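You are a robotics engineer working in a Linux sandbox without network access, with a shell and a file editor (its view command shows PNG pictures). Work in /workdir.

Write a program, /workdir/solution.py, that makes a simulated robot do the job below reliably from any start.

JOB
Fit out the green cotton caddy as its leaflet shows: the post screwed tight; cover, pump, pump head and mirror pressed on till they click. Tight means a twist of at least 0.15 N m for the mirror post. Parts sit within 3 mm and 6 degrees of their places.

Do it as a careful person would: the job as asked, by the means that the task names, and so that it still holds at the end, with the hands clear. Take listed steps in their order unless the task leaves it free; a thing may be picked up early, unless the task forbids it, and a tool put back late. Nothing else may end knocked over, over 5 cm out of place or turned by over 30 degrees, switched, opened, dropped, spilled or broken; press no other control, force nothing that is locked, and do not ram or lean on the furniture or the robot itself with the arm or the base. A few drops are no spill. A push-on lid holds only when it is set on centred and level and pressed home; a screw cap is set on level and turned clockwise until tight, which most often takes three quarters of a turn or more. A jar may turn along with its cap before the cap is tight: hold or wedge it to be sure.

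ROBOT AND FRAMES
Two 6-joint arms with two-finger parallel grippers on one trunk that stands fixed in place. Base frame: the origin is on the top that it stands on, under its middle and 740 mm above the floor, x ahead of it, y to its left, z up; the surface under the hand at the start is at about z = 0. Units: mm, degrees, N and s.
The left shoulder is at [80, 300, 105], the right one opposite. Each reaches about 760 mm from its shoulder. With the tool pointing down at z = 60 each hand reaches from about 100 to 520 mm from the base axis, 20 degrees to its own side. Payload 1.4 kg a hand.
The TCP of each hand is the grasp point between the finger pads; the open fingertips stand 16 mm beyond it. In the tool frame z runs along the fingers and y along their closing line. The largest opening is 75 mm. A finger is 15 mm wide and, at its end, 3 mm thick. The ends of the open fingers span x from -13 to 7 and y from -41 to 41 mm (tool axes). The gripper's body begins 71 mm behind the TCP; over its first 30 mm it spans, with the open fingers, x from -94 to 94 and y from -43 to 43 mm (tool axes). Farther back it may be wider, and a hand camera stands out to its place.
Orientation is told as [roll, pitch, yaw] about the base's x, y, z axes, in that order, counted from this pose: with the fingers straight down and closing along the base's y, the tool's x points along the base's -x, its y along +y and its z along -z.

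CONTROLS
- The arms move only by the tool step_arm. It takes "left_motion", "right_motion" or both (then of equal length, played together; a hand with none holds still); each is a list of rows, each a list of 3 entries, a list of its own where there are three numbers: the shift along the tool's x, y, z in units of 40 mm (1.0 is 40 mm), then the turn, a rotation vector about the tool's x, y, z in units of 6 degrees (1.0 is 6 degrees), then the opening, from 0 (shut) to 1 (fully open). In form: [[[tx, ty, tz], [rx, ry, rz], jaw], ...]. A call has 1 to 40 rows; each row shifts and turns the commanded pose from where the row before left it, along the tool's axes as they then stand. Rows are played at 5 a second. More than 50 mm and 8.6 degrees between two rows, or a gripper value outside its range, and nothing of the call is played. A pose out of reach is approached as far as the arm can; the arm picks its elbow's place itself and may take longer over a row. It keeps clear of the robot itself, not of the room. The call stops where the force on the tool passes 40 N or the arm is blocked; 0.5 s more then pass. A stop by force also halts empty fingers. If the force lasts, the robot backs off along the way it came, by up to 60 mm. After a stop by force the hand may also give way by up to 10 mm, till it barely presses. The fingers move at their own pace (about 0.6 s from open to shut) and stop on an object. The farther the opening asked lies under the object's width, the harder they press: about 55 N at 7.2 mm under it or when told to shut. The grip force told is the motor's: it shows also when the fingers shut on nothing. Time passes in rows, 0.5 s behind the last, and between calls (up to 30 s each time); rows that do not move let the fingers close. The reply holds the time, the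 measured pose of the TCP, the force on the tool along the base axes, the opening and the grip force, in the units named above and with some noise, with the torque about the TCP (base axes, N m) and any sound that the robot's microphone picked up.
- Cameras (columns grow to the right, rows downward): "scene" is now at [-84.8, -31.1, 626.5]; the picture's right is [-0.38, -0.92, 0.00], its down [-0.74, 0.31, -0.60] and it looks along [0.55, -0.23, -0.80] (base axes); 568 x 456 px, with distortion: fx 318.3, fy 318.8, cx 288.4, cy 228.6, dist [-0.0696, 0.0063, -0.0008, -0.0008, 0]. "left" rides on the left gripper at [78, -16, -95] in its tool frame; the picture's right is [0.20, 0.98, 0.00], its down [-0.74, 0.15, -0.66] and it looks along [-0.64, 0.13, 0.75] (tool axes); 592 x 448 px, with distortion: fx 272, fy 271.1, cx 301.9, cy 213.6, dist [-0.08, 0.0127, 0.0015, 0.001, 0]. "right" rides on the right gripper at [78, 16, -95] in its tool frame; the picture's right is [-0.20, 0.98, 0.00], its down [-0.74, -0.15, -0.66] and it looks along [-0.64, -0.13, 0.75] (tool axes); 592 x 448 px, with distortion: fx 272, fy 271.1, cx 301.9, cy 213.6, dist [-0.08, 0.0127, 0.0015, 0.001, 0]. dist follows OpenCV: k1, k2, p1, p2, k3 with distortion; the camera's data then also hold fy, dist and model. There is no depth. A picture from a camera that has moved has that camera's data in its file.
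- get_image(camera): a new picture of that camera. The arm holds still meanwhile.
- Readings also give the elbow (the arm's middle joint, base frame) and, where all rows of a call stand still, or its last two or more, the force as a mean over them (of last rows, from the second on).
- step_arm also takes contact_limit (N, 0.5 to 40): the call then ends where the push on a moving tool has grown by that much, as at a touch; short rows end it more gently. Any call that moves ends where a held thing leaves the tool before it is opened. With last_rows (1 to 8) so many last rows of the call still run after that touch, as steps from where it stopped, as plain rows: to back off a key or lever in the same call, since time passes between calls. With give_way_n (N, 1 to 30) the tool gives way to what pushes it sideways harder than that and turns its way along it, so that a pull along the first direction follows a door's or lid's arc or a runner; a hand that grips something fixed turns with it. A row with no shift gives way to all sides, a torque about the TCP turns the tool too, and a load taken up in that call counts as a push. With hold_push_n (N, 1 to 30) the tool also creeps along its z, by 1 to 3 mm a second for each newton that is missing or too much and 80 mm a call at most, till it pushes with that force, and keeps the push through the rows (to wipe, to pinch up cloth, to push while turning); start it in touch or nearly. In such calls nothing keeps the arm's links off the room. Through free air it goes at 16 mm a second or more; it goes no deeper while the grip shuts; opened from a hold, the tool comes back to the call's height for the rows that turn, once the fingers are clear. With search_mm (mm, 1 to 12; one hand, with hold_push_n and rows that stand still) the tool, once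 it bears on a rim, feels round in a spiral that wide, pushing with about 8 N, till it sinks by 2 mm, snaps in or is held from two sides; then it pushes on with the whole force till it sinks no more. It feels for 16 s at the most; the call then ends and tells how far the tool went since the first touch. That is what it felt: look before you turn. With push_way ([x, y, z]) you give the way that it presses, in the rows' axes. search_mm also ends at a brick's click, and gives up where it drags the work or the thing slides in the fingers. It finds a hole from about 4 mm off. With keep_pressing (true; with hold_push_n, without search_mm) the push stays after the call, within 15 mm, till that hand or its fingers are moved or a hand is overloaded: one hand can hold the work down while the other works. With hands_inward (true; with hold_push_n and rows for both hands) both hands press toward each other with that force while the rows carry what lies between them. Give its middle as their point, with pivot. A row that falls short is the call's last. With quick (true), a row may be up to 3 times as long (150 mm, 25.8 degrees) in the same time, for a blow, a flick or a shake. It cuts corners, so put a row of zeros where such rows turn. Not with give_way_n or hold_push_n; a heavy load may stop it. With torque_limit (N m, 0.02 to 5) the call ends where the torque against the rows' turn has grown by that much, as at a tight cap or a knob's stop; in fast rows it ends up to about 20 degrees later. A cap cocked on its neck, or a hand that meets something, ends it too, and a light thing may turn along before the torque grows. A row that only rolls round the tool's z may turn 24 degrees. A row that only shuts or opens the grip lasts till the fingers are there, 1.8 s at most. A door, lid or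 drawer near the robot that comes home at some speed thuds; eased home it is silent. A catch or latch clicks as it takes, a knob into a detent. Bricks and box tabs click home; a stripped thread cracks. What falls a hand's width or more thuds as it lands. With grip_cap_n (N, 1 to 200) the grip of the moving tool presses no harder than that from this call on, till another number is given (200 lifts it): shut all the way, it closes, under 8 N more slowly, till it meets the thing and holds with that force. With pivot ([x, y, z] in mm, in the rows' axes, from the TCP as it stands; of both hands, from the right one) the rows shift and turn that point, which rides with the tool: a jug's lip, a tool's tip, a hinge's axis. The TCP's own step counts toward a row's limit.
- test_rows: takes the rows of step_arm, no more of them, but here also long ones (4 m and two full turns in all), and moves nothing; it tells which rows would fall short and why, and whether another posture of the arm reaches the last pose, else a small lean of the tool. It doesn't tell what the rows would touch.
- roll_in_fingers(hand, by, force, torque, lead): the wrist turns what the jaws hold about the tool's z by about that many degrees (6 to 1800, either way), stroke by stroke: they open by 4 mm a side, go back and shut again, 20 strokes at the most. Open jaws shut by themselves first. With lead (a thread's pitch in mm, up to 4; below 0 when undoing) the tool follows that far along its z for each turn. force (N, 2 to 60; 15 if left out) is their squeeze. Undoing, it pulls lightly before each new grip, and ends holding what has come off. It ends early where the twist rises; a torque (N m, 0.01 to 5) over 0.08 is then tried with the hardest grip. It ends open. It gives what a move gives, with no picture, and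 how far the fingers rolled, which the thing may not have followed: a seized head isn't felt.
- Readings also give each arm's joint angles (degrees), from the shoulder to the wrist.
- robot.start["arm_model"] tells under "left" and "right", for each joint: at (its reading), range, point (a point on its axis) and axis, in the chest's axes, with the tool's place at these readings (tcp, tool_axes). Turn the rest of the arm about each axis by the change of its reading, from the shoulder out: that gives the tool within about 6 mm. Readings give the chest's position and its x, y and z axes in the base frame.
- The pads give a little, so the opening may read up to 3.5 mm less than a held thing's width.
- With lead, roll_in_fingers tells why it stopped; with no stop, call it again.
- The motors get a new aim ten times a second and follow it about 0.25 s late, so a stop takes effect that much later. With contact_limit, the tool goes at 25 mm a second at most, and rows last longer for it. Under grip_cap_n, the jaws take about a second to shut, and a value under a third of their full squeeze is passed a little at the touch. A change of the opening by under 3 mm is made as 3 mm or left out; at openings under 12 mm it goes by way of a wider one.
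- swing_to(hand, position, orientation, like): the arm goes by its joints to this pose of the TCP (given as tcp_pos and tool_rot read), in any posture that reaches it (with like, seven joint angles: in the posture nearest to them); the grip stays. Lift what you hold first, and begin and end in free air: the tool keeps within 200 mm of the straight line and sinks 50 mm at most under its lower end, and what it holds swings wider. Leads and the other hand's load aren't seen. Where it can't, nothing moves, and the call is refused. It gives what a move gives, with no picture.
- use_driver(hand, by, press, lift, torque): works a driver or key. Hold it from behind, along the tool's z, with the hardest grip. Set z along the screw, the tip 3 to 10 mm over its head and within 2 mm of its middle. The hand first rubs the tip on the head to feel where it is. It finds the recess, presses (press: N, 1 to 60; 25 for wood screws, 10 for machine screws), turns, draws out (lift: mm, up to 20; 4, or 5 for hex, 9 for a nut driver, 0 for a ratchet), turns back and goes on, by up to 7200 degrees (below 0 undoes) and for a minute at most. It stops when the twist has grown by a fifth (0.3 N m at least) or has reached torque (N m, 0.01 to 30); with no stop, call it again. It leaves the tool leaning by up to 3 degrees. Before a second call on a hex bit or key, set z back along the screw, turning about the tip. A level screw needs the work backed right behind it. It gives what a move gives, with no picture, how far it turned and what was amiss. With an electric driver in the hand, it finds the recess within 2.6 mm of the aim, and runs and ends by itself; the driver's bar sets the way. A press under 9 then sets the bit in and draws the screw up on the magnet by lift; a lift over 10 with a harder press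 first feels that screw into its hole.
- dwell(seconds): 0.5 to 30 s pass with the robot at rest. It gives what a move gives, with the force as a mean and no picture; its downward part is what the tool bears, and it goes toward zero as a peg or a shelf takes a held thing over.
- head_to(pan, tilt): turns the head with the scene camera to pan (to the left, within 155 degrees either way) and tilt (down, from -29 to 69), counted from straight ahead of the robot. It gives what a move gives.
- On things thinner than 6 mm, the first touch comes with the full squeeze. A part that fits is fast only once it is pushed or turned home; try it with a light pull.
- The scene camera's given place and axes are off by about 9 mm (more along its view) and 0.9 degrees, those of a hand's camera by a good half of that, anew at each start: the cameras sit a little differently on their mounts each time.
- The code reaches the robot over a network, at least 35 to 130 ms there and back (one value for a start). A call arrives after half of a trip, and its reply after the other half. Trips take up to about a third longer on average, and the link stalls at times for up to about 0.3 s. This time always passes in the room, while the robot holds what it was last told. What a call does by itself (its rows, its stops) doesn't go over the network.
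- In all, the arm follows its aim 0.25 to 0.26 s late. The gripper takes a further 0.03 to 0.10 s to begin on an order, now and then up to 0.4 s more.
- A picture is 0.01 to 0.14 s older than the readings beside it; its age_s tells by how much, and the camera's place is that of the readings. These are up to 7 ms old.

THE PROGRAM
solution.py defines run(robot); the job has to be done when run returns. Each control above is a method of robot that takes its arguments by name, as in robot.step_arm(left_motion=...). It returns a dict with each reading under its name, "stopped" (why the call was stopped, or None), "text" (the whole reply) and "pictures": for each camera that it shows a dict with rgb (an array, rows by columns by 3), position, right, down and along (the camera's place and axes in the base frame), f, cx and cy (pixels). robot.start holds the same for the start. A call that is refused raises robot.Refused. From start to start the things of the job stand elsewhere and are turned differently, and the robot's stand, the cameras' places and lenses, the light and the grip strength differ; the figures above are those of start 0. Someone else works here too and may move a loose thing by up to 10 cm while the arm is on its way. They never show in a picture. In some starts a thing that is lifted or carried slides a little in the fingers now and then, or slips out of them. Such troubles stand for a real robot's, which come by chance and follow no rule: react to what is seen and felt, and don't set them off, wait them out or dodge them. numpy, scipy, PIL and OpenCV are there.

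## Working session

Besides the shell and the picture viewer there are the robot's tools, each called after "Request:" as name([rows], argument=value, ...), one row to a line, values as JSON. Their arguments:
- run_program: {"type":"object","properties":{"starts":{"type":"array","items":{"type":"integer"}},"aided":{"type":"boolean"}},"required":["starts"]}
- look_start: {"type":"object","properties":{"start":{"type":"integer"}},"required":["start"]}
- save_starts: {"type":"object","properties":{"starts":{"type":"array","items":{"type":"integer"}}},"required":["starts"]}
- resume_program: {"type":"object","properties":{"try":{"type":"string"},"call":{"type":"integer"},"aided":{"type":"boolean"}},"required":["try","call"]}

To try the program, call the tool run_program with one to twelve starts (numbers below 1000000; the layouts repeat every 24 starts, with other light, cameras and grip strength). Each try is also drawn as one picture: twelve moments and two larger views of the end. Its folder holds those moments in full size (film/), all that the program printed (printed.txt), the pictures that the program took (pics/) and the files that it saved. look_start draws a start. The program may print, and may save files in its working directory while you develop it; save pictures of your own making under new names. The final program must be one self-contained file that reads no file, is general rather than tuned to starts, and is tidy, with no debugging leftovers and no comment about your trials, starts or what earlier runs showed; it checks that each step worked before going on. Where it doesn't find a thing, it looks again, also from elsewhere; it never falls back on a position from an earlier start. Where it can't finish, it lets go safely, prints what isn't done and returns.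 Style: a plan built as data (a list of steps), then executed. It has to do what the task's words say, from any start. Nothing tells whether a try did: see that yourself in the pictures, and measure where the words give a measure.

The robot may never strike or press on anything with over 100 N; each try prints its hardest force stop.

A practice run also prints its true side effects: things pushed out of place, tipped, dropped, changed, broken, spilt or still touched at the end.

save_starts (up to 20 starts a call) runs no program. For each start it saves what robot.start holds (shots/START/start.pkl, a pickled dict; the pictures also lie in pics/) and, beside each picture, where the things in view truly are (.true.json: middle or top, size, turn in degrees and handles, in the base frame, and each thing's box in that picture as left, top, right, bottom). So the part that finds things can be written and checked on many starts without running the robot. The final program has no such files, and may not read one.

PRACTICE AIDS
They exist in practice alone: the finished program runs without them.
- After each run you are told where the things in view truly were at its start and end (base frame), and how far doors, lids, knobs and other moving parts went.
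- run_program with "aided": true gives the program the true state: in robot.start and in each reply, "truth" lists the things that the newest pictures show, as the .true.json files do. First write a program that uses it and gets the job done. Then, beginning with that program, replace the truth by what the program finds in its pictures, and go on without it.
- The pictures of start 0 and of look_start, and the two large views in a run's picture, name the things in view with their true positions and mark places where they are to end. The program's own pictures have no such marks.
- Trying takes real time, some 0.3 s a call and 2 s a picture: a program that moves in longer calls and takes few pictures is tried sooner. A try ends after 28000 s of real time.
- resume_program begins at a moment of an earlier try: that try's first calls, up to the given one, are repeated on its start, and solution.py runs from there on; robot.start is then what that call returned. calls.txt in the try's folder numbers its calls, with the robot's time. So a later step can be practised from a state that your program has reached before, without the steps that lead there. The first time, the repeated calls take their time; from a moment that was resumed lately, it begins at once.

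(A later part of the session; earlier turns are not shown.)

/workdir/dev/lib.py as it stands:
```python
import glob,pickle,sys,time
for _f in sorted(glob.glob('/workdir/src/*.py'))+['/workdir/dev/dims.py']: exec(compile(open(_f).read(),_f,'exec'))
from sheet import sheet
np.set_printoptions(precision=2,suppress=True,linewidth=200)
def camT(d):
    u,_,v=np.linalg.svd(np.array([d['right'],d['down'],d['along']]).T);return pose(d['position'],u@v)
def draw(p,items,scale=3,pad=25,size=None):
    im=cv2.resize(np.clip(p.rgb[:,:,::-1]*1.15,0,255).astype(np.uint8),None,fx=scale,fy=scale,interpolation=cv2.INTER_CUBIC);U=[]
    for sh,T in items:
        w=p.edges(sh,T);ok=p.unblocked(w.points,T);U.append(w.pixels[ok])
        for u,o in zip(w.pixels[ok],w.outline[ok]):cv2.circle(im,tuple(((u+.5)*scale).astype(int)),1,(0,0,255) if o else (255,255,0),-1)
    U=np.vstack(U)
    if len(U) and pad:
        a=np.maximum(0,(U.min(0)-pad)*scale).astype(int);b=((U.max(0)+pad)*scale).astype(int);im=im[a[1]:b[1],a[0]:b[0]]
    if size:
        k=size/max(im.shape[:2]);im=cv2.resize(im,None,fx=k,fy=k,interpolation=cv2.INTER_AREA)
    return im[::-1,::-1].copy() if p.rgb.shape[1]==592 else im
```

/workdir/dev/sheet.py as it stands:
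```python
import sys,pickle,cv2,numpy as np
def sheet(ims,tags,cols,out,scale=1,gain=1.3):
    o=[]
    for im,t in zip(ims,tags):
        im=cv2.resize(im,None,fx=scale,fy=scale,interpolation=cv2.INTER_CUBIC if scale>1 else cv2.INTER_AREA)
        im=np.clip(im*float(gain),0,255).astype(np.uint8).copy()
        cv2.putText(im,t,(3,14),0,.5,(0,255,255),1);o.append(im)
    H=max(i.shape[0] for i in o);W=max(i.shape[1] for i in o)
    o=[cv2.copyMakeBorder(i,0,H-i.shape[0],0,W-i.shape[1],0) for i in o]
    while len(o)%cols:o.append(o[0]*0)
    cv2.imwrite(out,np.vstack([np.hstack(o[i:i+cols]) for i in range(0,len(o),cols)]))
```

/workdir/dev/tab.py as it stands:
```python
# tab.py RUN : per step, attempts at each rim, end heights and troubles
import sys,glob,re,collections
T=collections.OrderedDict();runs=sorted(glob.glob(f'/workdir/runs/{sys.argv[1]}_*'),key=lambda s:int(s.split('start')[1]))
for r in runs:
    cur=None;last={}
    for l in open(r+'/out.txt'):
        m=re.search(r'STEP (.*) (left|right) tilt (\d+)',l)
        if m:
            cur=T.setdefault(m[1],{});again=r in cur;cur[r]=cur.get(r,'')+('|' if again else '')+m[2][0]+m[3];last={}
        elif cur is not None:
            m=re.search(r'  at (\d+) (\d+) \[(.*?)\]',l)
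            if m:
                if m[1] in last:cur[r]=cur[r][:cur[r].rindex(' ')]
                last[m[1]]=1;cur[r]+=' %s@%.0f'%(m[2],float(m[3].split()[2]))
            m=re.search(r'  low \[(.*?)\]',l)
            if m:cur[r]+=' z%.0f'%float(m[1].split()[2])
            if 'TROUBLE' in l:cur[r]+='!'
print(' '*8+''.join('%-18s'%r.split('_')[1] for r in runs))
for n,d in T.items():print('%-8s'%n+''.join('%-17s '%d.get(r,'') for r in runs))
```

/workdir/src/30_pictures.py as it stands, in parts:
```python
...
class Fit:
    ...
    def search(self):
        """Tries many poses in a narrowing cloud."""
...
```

View /workdir/start0/pics/000_scene.png

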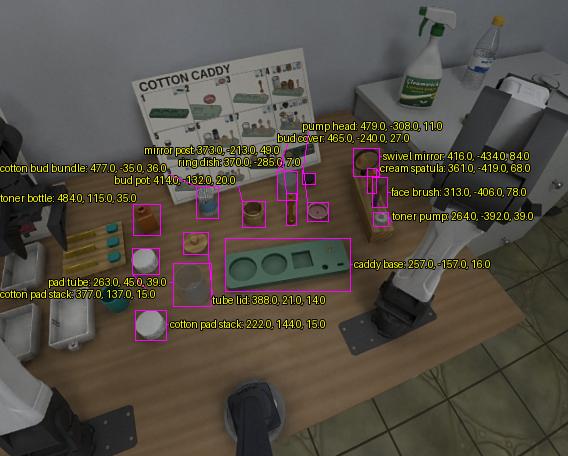

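```bash
cd /workdir; python dev/tab.py 020; grep -h WATCH runs/020_start2/out.txt | head -4; cat dev/show.py | head -60; ls runs; diff src_020/50_room.py src/50_room.py | head -5
```

```text
        start2            start3            start4            start8            start12           start13           start14           start15           start16           start17           start18           start19           
dish    r5 1@6 z0         r10 1@7 z-0       r5 2@7 z-1        r10 1@6 z-0       r10 1@6 z-1       r5 1@7 z-0        r5 1@6 z-0        r5 1@7 z0         r5 1@5 z-0        r5 1@8 z-0        r10 1@6 z-0       r10 1@6 z-1       
post    r0 1@4 z4         r0 1@2 z2         r0 1@4 z4         r0 2@5 z5         r0 1@4 z4         r0 1@4 z4         r0 1@4 z4         r0 1@5 z5         r0 1@5 z5         r0 1@4 z4         r0 1@4 z4         r0 1@5 z5         
pot     l5 1@6 z-0        r35 1@7 z-0!      l10 1@6 z0        l10!              r10 1@6 z-1       l10 1@6 z0        r35 1@7 z0        r5 1@5 z-0        l25 1@7 z0        r15 1@8 z-1       r25!|r20 1@7 z0   r25 1@9 z-0       
bottle  l15 1@5 z-1       l15 2@7 z-0       l20 1@8 z-1                         l15 1@4 z-0       l20 1@6 z-1       l20 1@4 z-1       l25 1@9 z-1       l15 1@6 z-1       l20 1@5 z0        l20 1@4 z-0       l15 1@9 z-1       
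tube    l10 1@5 z0        l10 1@8 z1        l10 1@6 z0                          l10 1@4 z-0       l10 1@6 z-0       l10 1@6 z0        l10 1@6 z-0       l10 1@6 z0        l10 1@6 z0        l10 1@5 z0        l5 1@9 z2         
pads 1  l0 1@68           l5 1@67           l5 1@70                             l5 1@66           l5 1@68           l5!|l0 1@68       l10 1@66          l5 1@67           l5 1@67           l5 1@64           l5 1@69           
pads 2  l5 1@41           l5 1@37           l5 1@38                             l5 1@36           l5 1@37           l10 1@38          l10 1@41          l5 1@40           l5 1@37           l5 1@37           l5 1@38           
bundle  l10 1@27 z1       l10 1@27 z0!      l10 1@30 z0                         l10 1@31 z0       l10 1@31 z-1      l10 1@28 z-1      l15 1@27 z-1      l15 1@29 z0!      l10 1@29 z0       l10 1@28 z-0      l15 1@31 z1       
pump    r30 1@46 9@3 z0   r20 1@45 2@5 z0   r15 1@44 1@5 z0                     r15 1@45 2@5 z-0  r15 1@44 1@3 z0   r20 1@43 1@3 z-1  r15 1@45 1@4 z-1  r15 1@47 1@5 z-1  r15 1@44 2@4 z0   r15 1@45 1@5 z1   r15 1@43 1@2 z-0  
cover   r10 1@38 1@3 z1   r10 1@40 1@4 z-0  r10 1@38 1@3 z-1                    r10 1@40 1@3 z-0  r10 1@38 1@3 z-1  r10 1@39 1@4 z1   r10 1@37 2@4 z-0  r10 1@39 1@3 z-0  r10 1@39 1@2 z-0  r10!|r10 1@40 2@2 z-1 r10 1@37 1@3 z-1  
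head    r5 1@6 z-1        r10 1@6 z-1       r10 1@5 z-1                         r10 1@5 z-0       r10 1@6 z-0       r5 1@6 z0         r10 1@5 z-0       r10 1@6 z-1       r10 1@6 z-0       r10 1@5 z-1       r10 1@6 z-1       
lid     l10 1@-0 z-2      l25 1@-0 z-0      l5 1@1 z-0                          l5 1@0 z-1        l5 1@-1 z0        l25 1@2 z-0       r5 1@0 z-1        l5 1@1 z-2        l5 1@-1 z-0       l5 1@-0 z-0       l20 1@2 z1        
spatula r10 1@8 z-0       r10 1@9 z1        r10 1@7 z0                          r10 1@10 z-0      r10 1@8 z-0       r10!|r10 16@14!|r10!|r10!|r10 r5 1@8 z-1        r10!|r15 1@8 z0   r10!|r5 1@8 z-0   r10 1@10 z0       r10 1@8 z1        
brush   r10 1@10 z-0      r10 1@10 z-1      r10 1@8 z0                          r10 1@6 z0        r10 1@10 z0                         r10 1@7 z-0       r10 1@9 z1!!!!    r10 1@8 z0        r10 1@10 z-0      r10 1@9 z0        
mirror  r10 1@3 z1        r10 2@5 z1        r15 1@3 z2                          r10 1@3 z1        r10 1@3 z2                          r10 1@3 z1                          r10 1@3 z2        r15 1@5 z2        r10 1@4 z2        
[93 209]   WATCH [('caddy', np.float64(0.85), np.float64(0.7), 1.0), ('dish', np.float64(0.54), np.float64(0.88), 1.0), ('post', np.float64(0.64), np.float64(0.98), 1.0), ('pot', np.float64(0.6), np.float64(0.99), 1.0), ('bottle', np.float64(0.68), np.float64(0.9), 0.88), ('tube', np.float64(0.46), np.float64(0.95), 1.02), ('pads 1', np.float64(0.85), np.float64(0.95), 1.0), ('pads 2', np.float64(0.8), np.float64(0.97), 1.0), ('bundle', np.float64(0.7), np.float64(0.85), 1.0), ('cover', np.float64(0.76), np.float64(0.95), 1.0), ('head', np.float64(0.8), np.float64(0.8), 1.0), ('lid', np.float64(0.72), np.float64(0.97), 1.0), ('cup', np.float64(0.56), np.float64(0.74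), 1.0)]
[121 240]   WATCH [('caddy', np.float64(0.84), np.float64(0.95), 0.72), ('post', np.float64(0.53), np.float64(0.62), 0.81), ('pot', np.float64(0.58), np.float64(0.98), 1.0), ('bottle', np.float64(0.67), np.float64(0.9), 0.87), ('tube', np.float64(0.45), np.float64(0.96), 1.02), ('pads 1', np.float64(0.84), np.float64(0.95), 1.0), ('pads 2', np.float64(0.79), np.float64(0.97), 1.0), ('bundle', np.float64(0.71), np.float64(0.86), 1.0), ('cover', np.float64(0.2), np.float64(0.08), 1.05), ('head', np.float64(0.82), np.float64(0.81), 0.48), ('lid', np.float64(0.71), np.float64(0.97), 1.0), ('cup', np.float64(0.55), np.float64(0.74), 1.0)]
[220 465]   WATCH [('caddy', np.float64(0.83), np.float64(0.9), 0.91), ('pot', np.float64(0.4), np.float64(0.81), 0.86), ('bottle', np.float64(0.16), np.float64(0.0), 0.4), ('tube', np.float64(0.5), np.float64(0.97), 1.02), ('pads 1', np.float64(0.91), np.float64(0.93), 0.26), ('pads 2', np.float64(0.78), np.float64(0.98), 1.0), ('bundle', np.float64(0.0), np.float64(0.0), 0.0), ('cover', np.float64(0.69), np.float64(0.91), 1.0), ('head', np.float64(0.8), np.float64(0.73), 1.0), ('lid', np.float64(0.46), np.float64(0.32), 0.32), ('cup', np.float64(0.5), np.float64(0.68), 1.0)]
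[253 505]   WATCH [('caddy', np.float64(0.8), np.float64(0.91), 0.84), ('bottle', np.float64(0.45), np.float64(0.38), 0.91), ('tube', np.float64(0.5), np.float64(0.97), 1.02), ('pads 1', np.float64(0.82), np.float64(0.96), 1.0), ('pads 2', np.float64(0.8), np.float64(0.98), 1.0), ('bundle', np.float64(0.71), np.float64(0.86), 1.0), ('cover', np.float64(0.7), np.float64(0.92), 1.0), ('head', np.float64(0.81), np.float64(0.75), 1.0), ('lid', np.float64(0.71), np.float64(0.95), 1.0), ('cup', np.float64(0.66), np.float64(0.78), 0.4)]
# show.py run call[:name] ... : the fits of those calls drawn on their pictures
from lib import *
def load(run): return pickle.load(open(f'/workdir/runs/{run}/log.pkl','rb'))
def pic(L,d):
    P=L['pics'][d['id']];p=Picture(dict(P['data'],rgb=cv2.imdecode(P['data']['rgb'],1)),d["camera"],d["gain"]);p.blockers=d['blockers'].astype(float);p.tool=d['tool'];p.truth=P['truth'];return p
def mosaic(ims,cols,out):
    h=max(i.shape[0] for i in ims);w=max(i.shape[1] for i in ims);M=np.zeros((h*((len(ims)+cols-1)//cols),w*cols,3),np.uint8)
    for k,i in enumerate(ims):M[k//cols*h:k//cols*h+i.shape[0],k%cols*w:k%cols*w+i.shape[1]]=i
    cv2.imwrite('/workdir/v/'+out,M)
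if __name__=='__main__':
    L=load(sys.argv[1]);ims=[];size=640 if len(sys.argv)<7 else 440
    for a in sys.argv[2:]:
        n,*nm=a.split(':');F={f['name']:f for f in L['fits'] if f['n']==int(n) and (not nm or f['name'] in nm)}
        if not F:
            P=next(p for p in L['pics'] if p['n']==int(n));im=cv2.imdecode(P['data']['rgb'],1)[:,:,::-1];im=im[::-1,::-1] if im.shape[1]==592 else im
            im=cv2.resize(im,None,fx=size/592,fy=size/592)
        else:
            f=list(F.values())[-1];p=pic(L,f['pics'][0])
            if len(F)>1:p.blockers=p.blockers[:10]
            im=draw(p,[(SHAPES[k],g['match'][0]) for k,g in F.items()],3,25 if nm else 0,size)
        im=np.ascontiguousarray(im);cv2.putText(im,a,(4,14),0,.5,(0,255,255));ims.append(im)
    mosaic(ims,2 if len(ims)<5 else 3,'s.png')
002_start1
003_start0
004_start0
005_start2
006_start2
006_start3
007_start0
007_start3
007_start7
007_start9
008_start0
008_start2
009_start18
009_start8
010_start18
011_start18
012_start18
013_start18
014_start18
015_start18
016_start0
016_start1
016_start2
016_start3
016_start4
016_start5
017_start1
017_start10
017_start11
017_start2
017_start5
017_start6
017_start7
017_start9
018_start6
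019_start0
019_start1
019_start11
019_start2
019_start5
019_start6
019_start7
019_start9
020_start12
020_start13
020_start14
020_start15
020_start16
020_start17
020_start18
020_start19
020_start2
020_start3
020_start4
020_start8
30,31c30,31
<     def __init__(self):
<         self.poses = {}
---
>     def __init__(self, poses=(), **more):
```

```bash
cd /workdir; for s in 2 3 4 8 12 13 14 15 16 17 18 19; do echo "== $s"; grep -B3 TROUBLE runs/020_start$s/out.txt | grep -v WATCH | cut -c1-190 | head -24; done
```

```text
== 2
== 3
[255 539]   seated [-0.6  0.4 -0.6 -0.1 -0.1 -0. ] [0.62, 0.78, 264.0]
[255 539]   true [(array([-28.3,  -0.6,   5. ]), 0)]
[255 539] SNAP 3
[255 539] TROUBLE no hand can bring the bottle to its place
--
[407 797]   seated [-0.3 -0.6  0.7 -0.5 -0.1 -0. ] [0.4, 0.51, 129.0]
[407 797]   true [(array([-28.4,  -1.6,   9. ]), 0)]
[407 797] SNAP 8
[407 797] TROUBLE no hand can bring the pump to its place
== 4
== 8
[223 510]   part bundle [ 5.4 -1.8  0.3  0.   0.   0. ] [0.29, 0.1, 103.0]
[223 510]   part pot [-3.4  5.   0.1  0.   0.   0. ] [0.23, 0.0, 362.0]
[223 510]   part pot [ 12.7 -13.7   0.1   0.    0.    0. ] [0.22, 0.09, 276.0]
[223 510] TROUBLE the pot is not where it was
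== 12
== 13
== 14
[312 647]   part pads 2 [ 1.  -0.1  0.   0.   0.   0. ] [0.79, 0.75, 59.0]
[312 647]   part pads 1 [-3.9 -1.2 -0.   0.   0.   0. ] [0.03, 0.0, 146.0]
[312 647]   part pads 1 [20.8  0.6  0.   0.   0.   0. ] [0.04, 0.0, 140.0]
[312 647] TROUBLE the pads 1 is not where it was
--
[542 1066]   part spatula [-0.2 -0.7 -0.1  0.1 -0.2 -0.8] [0.76, 0.88, 63.0]
[544 1068]   part spatula [-0.6 -0.5 -0.  -1.  -6.4  0.7] [0.49, 0.76, 55.0]
[544 1068]   grasp off [-8.   0.4  1.7 -0.9  6.5  0.9]
[544 1068] TROUBLE the hand does not get down to the spatula
--
[614 1157]   held [ 0.2 -0.   0.1  0.1  0.2 -0. ] [0.76, 0.79, 88.0] wide [-3.5  0.8 -0.3 -0.9 -3.9 -0.5] 0.73 3.2
[614 1157]   caddy [ 0.7  0.1 -0.2  0.  -0.  -0.1] [0.67, 0.45, 168.0]
[614 1157]   at 15 16 [ 0.6  0.8 13.8] free [-0.9  0.1 16.4] bias [ 0.1 -0.3  0. ] [-0.2 -0.3  7.5]
[614 1157] TROUBLE the spatula does not go in
--
[633 1189]   part spatula [-0.2 -0.2 -0.1 -0.   0.2 -0.3] [0.75, 0.85, 61.0]
[635 1191]   part spatula [-0.4  0.2 -0.1 -0.7 -5.5  0.4] [0.46, 0.7, 70.0]
[635 1191]   grasp off [-6.4 -1.2  2.3 -0.5  5.3  0.4]
[635 1191] TROUBLE the hand does not get down to the spatula
--
[645 1205]   part spatula [-0.1 -0.6 -0.  -0.1  0.5  0.7] [0.72, 0.79, 62.0]
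[647 1207]   part spatula [-0.3  1.1 -0.1  0.1 -6.1  1.6] [0.5, 0.75, 69.0]
[647 1207]   grasp off [-7.2 -0.6  3.5  0.3  6.4  2. ]
[647 1207] TROUBLE the hand does not get down to the spatula
== 15
== 16
[382 705]   seated [-0.4 -0.2 -2.  -0.5  1.6  0. ] [0.39, 0.39, 127.0]
[382 705]   true [(array([-29.4,  -1.6,   9. ]), 0)]
[382 705] SNAP 8
[382 705] TROUBLE no hand can bring the pump to its place
--
[521 921]   part spatula [-0.  -0.5  0.  -0.1  0.   0.4] [0.73, 0.93, 63.0]
[523 923]   part spatula [ 0.3 -1.7 -0.   0.4  8.5 -5.4] [0.49, 0.81, 57.0]
[523 923]   grasp off [10.8  0.2 -2.4 -0.8 -8.6 -5.3]
[523 923] TROUBLE the hand does not get down to the spatula
--
[591 1005]   seated [-0.3 -0.5 -0.2  0.5 -0.2 -0. ] [0.54, 0.85, 88.0]
[591 1005]   true [(array([ 79.1, -27.5,   3. ]), 0)]
[591 1005] SNAP 14
[591 1005] TROUBLE no hand can bring the mirror to its place
[595 1013] SURVEY missing [] cadd 0 leaf -1 rack -1 mirr 2 dish 1 post 0 pot 1 bott 1 tube 1 pads 1 pads 1 bund 1 pump 1 cove 1 head 1 lid 2 spat 1 brus 1 cup -1
[595 1013] TROUBLE no hand can bring the mirror to its place
[597 1017] SURVEY missing [] cadd 0 leaf -1 rack -1 mirr 2 dish 1 post 0 pot 1 bott 1 tube 1 pads 1 pads 1 bund 1 pump 1 cove 1 head 1 lid 2 spat 1 brus 1 cup -1
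[597 1017] TROUBLE no hand can bring the mirror to its place
[599 1022] SURVEY missing [] cadd 0 leaf -1 rack -1 mirr 2 dish 1 post 0 pot 1 bott 1 tube 1 pads 1 pads 1 bund 1 pump 1 cove 1 head 1 lid 2 spat 1 brus 1 cup -1
[599 1022] TROUBLE no hand can bring the mirror to its place
== 17
[519 862]   part spatula [ 0.4  0.2 -0.  -0.2 -0.4 -0.3] [0.8, 0.96, 90.0]
[521 864]   part spatula [-0.9 -0.7 -0.1 -1.  -5.6  2. ] [0.41, 0.92, 74.0]
[521 864]   grasp off [-8.3 -1.9  0.9 -0.5  5.6  2. ]
[521 864] TROUBLE the hand does not get down to the spatula
== 18
[224 482]   part lid [ 1.  -0.3 -0.6  0.   0.   0. ] [0.72, 0.89, 184.0]
[224 482]   part pot [1.4 4.9 0.  0.  0.  0. ] [0.11, 0.19, 326.0]
[224 482]   part pot [ 19.5 -32.4   0.    0.    0.    0. ] [0.15, 0.71, 323.0]
[224 482] TROUBLE the pot is not where it was
--
[438 802]   part cover [-0.1 -0.3 -1.   0.   0.   0. ] [0.71, 0.94, 148.0]
[440 804]   part cover [-0.4  1.  -1.1  0.   0.   0. ] [0.74, 0.94, 170.0]
[440 804]   grasp off [-3.6 -1.  -5.  -0.1 -0.7  0.1]
[440 804] TROUBLE the hand does not get down to the cover
== 19
```

```bash
cd /workdir; grep -n "TRUTH\|STEP\|WATCH" runs/020_start2/out.txt | cut -c1-130 | head -12; echo; for r in 020_start18 020_start14 019_start0; do grep -n -B1 "TRUTH" runs/$r/out.txt | cut -c1-150 | head -12; echo; done; sed -n '/^NAMES=/,$p' dev/dims.py; cat dev/lib.py | head -40
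```

```text
5:[85 198] STEP dish right tilt 5 cost 2.9
13:[93 209]   WATCH [('caddy', np.float64(0.85), np.float64(0.7), 1.0), ('dish', np.float64(0.54), np.float64(0.88), 1.0), ('post'
30:[111 231] STEP post right tilt 0 cost 2.1
36:[121 240]   WATCH [('caddy', np.float64(0.84), np.float64(0.95), 0.72), ('post', np.float64(0.53), np.float64(0.62), 0.81), ('p
80:[208 450] STEP pot left tilt 5 cost 3.1
87:[220 465]   WATCH [('caddy', np.float64(0.83), np.float64(0.9), 0.91), ('pot', np.float64(0.4), np.float64(0.81), 0.86), ('bott
104:[238 488] STEP bottle left tilt 15 cost 4.0
116:[253 505]   WATCH [('caddy', np.float64(0.8), np.float64(0.91), 0.84), ('bottle', np.float64(0.45), np.float64(0.38), 0.91), (
133:[273 531] STEP tube left tilt 10 cost 1.8
139:[283 556]   WATCH [('caddy', np.float64(0.74), np.float64(0.59), 0.33), ('tube', np.float64(0.63), np.float64(0.57), 0.49), ('
156:[301 579] STEP pads 1 left tilt 0 cost 5.0
166:[316 603]   WATCH [('caddy', np.float64(0.73), np.float64(0.77), 0.76), ('pads 1', np.float64(0.78), np.float64(0.96), 1.0), (



5-[84 192] STEP dish right tilt 5 cost 2.9
6:[88 203]    TRUTH caddy base [257.0, -157.0, 16.0] -> [195.0, -198.0, 16.0] yaw -102.0 tilt 0
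--
11-[88 203]  replan dish right tilt 5 cost 2.9
12:[93 210]    TRUTH caddy base [195.0, -198.0, 16.0] -> [181.0, -207.0, 16.0] yaw -102.0 tilt 0

NAMES={'caddy base':'caddy','ring dish':'dish','pad tube':'tube','bud pot':'pot','toner bottle':'bottle','cotton pad stack':'pads','cotton bud bundle':'bundle','tube lid':'lid','face brush':'brush','cream spatula':'spatula','mirror post':'post','toner pump':'pump','bud cover':'cover','pump head':'head','swivel mirror':'mirror'}
def true_poses(truth):
    o=[]
    for t in truth:
        if t['name'] in NAMES:
            n=NAMES[t['name']];o.append((n,pose((*t['centre'][:2],t['foot_top_z'][0]),(0,0,t['yaw']))))
    return o
import glob,pickle,sys,time
for _f in sorted(glob.glob('/workdir/src/*.py'))+['/workdir/dev/dims.py']: exec(compile(open(_f).read(),_f,'exec'))
from sheet import sheet
np.set_printoptions(precision=2,suppress=True,linewidth=200)
def camT(d):
    u,_,v=np.linalg.svd(np.array([d['right'],d['down'],d['along']]).T);return pose(d['position'],u@v)
def draw(p,items,scale=3,pad=25,size=None):
    im=cv2.resize(np.clip(p.rgb[:,:,::-1]*1.15,0,255).astype(np.uint8),None,fx=scale,fy=scale,interpolation=cv2.INTER_CUBIC);U=[]
    for sh,T in items:
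        w=p.edges(sh,T);ok=p.unblocked(w.points,T);U.append(w.pixels[ok])
        for u,o in zip(w.pixels[ok],w.outline[ok]):cv2.circle(im,tuple(((u+.5)*scale).astype(int)),1,(0,0,255) if o else (255,255,0),-1)
    U=np.vstack(U)
    if len(U) and pad:
        a=np.maximum(0,(U.min(0)-pad)*scale).astype(int);b=((U.max(0)+pad)*scale).astype(int);im=im[a[1]:b[1],a[0]:b[0]]
    if size:
        k=size/max(im.shape[:2]);im=cv2.resize(im,None,fx=k,fy=k,interpolation=cv2.INTER_AREA)
    return im[::-1,::-1].copy() if p.rgb.shape[1]==592 else im
```

```bash
cd /workdir; cat > dev/seated.py <<'E'
import sys,glob,re,collections,numpy as np
D=collections.OrderedDict()
for r in [x for a in sys.argv[1:] for x in glob.glob(f'/workdir/runs/{a}_*')]:
    for l in open(r+'/out.txt'):
        m=re.search(r'STEP (.*) (left|right)',l)
        if m:cur=m[1]
        m=re.search(r'seated \[(.*?)\] \[(.*?)\]',l)
        if m:D.setdefault(cur,[]).append([float(x) for x in m[1].split()]+[float(x) for x in m[2].split(',')])
np.set_printoptions(precision=2,suppress=True,linewidth=200)
for n,v in D.items():
    v=np.array(v);print('%-8s'%n,len(v),'xy max %.1f z %.1f..%.1f lean %.1f'%(np.hypot(v[:,0],v[:,1]).max(),v[:,2].min(),v[:,2].max(),np.hypot(v[:,3],v[:,4]).max()),'edges',np.sort(v[:,6])[:3],'colour',np.sort(v[:,7])[:3],'seen',v[:,-2 if v.shape[1]>9 else -1].min())
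E
python dev/seated.py 019 020
```

```text
dish     19 xy max 0.9 z -0.6..0.6 lean 0.5 edges [0.6  0.62 0.62] colour [0.67 0.71 0.77] seen 228.0
post     19 xy max 0.7 z -1.0..0.5 lean 0.7 edges [0.58 0.61 0.61] colour [0.9  0.94 0.95] seen 144.0
pot      18 xy max 1.1 z -0.9..0.6 lean 0.4 edges [0.57 0.62 0.63] colour [0.39 0.47 0.51] seen 250.0
bottle   18 xy max 0.9 z -2.7..-1.4 lean 2.4 edges [0.45 0.46 0.5 ] colour [0.5  0.53 0.55] seen 168.0
tube     17 xy max 1.5 z -0.1..0.9 lean 0.4 edges [0.78 0.78 0.78] colour [0.49 0.52 0.55] seen 147.0
pads 1   17 xy max 1.4 z -1.5..-0.5 lean 0.7 edges [0.69 0.71 0.73] colour [0.81 0.84 0.85] seen 71.0
pads 2   17 xy max 1.3 z -1.7..-0.3 lean 1.3 edges [0.56 0.59 0.61] colour [0.92 0.92 0.93] seen 118.0
bundle   17 xy max 1.2 z -3.2..2.0 lean 2.3 edges [0.38 0.39 0.39] colour [0.39 0.4  0.41] seen 122.0
pump     17 xy max 0.7 z -1.0..0.5 lean 0.7 edges [0.7  0.72 0.72] colour [0.92 0.92 0.93] seen 124.0
cover    17 xy max 2.6 z -0.8..1.1 lean 0.5 edges [0.75 0.76 0.77] colour [0.72 0.79 0.81] seen 159.0
head     17 xy max 0.4 z -1.1..-0.4 lean 0.4 edges [0.64 0.68 0.69] colour [0.91 0.93 0.94] seen 89.0
lid      17 xy max 1.6 z -1.5..0.5 lean 0.4 edges [0.64 0.66 0.66] colour [0.88 0.89 0.9 ] seen 185.0
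spatula  16 xy max 0.5 z -1.4..0.4 lean 0.6 edges [0.54 0.64 0.65] colour [0.54 0.55 0.59] seen 76.0
brush    16 xy max 0.6 z -0.7..1.1 lean 0.8 edges [0.54 0.54 0.54] colour [0.82 0.83 0.85] seen 88.0
mirror   15 xy max 0.5 z 1.3..1.9 lean 1.0 edges [0.44 0.45 0.45] colour [0.42 0.42 0.43] seen 259.0
```

```bash
cd /workdir; python - <<'E'
import glob,re,numpy as np
v=[]
for r in glob.glob('runs/020_*'):
    for l in open(r+'/out.txt'):
        m=re.search(r"WATCH \[\('caddy', np.float64\((.*?)\), np.float64\((.*?)\), (.*?)\)",l)
        if m:v.append([float(x) for x in m.groups()])
v=np.array(v);print(len(v));print(v[np.argsort(v[:,0])][:12])
v=[]
for r in glob.glob('runs/020_*'):
    for l in open(r+'/out.txt'):
        m=re.search(r"  caddy \[.*?\] \[(.*?)\]",l)
        if m:v.append([float(x) for x in m[1].split(',')])
v=np.array(v);print(len(v),np.percentile(v[:,0],[0,1,5,25,50]))
E
sed -n 1,200p dev/t6.py | head -40
```

```text
164
[[0.66 0.66 0.61]
 [0.67 0.63 0.69]
 [0.68 0.72 0.55]
 [0.69 0.66 0.58]
 [0.69 0.61 0.71]
 [0.69 0.64 0.68]
 [0.69 0.57 0.64]
 [0.69 0.72 0.56]
 [0.7  0.55 0.67]
 [0.7  0.6  0.66]
 [0.71 0.66 0.59]
 [0.71 0.72 0.66]]
731 [0.39 0.43 0.45 0.56 0.62]
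from snap import *
for run in sorted(glob.glob('/workdir/runs/020_start*'))+['019_start%d'%k for k in (1,5,6,7,9,11)]:
    run=run.split('/')[-1];L,room,arms,S=snap(run,1);post=moved(room.poses['caddy'],(99,13,22));room.poses['post']=pose(post)
    t,r=choose_press(room,arms['left'],arms['right'],post)
    if t is None:print(run,None);continue
    P=[(A.chain(A.joints_for(T))[3]@[-55,0,0,1])[:3] for A,T in((arms['left'],t),(arms['right'],tool_pose(post+[0,0,81],0)))]
    print(run,round(lean(t@DOWN)),round(heading(t@DOWN)),round(norm(P[0]-P[1])),end='; ')
```

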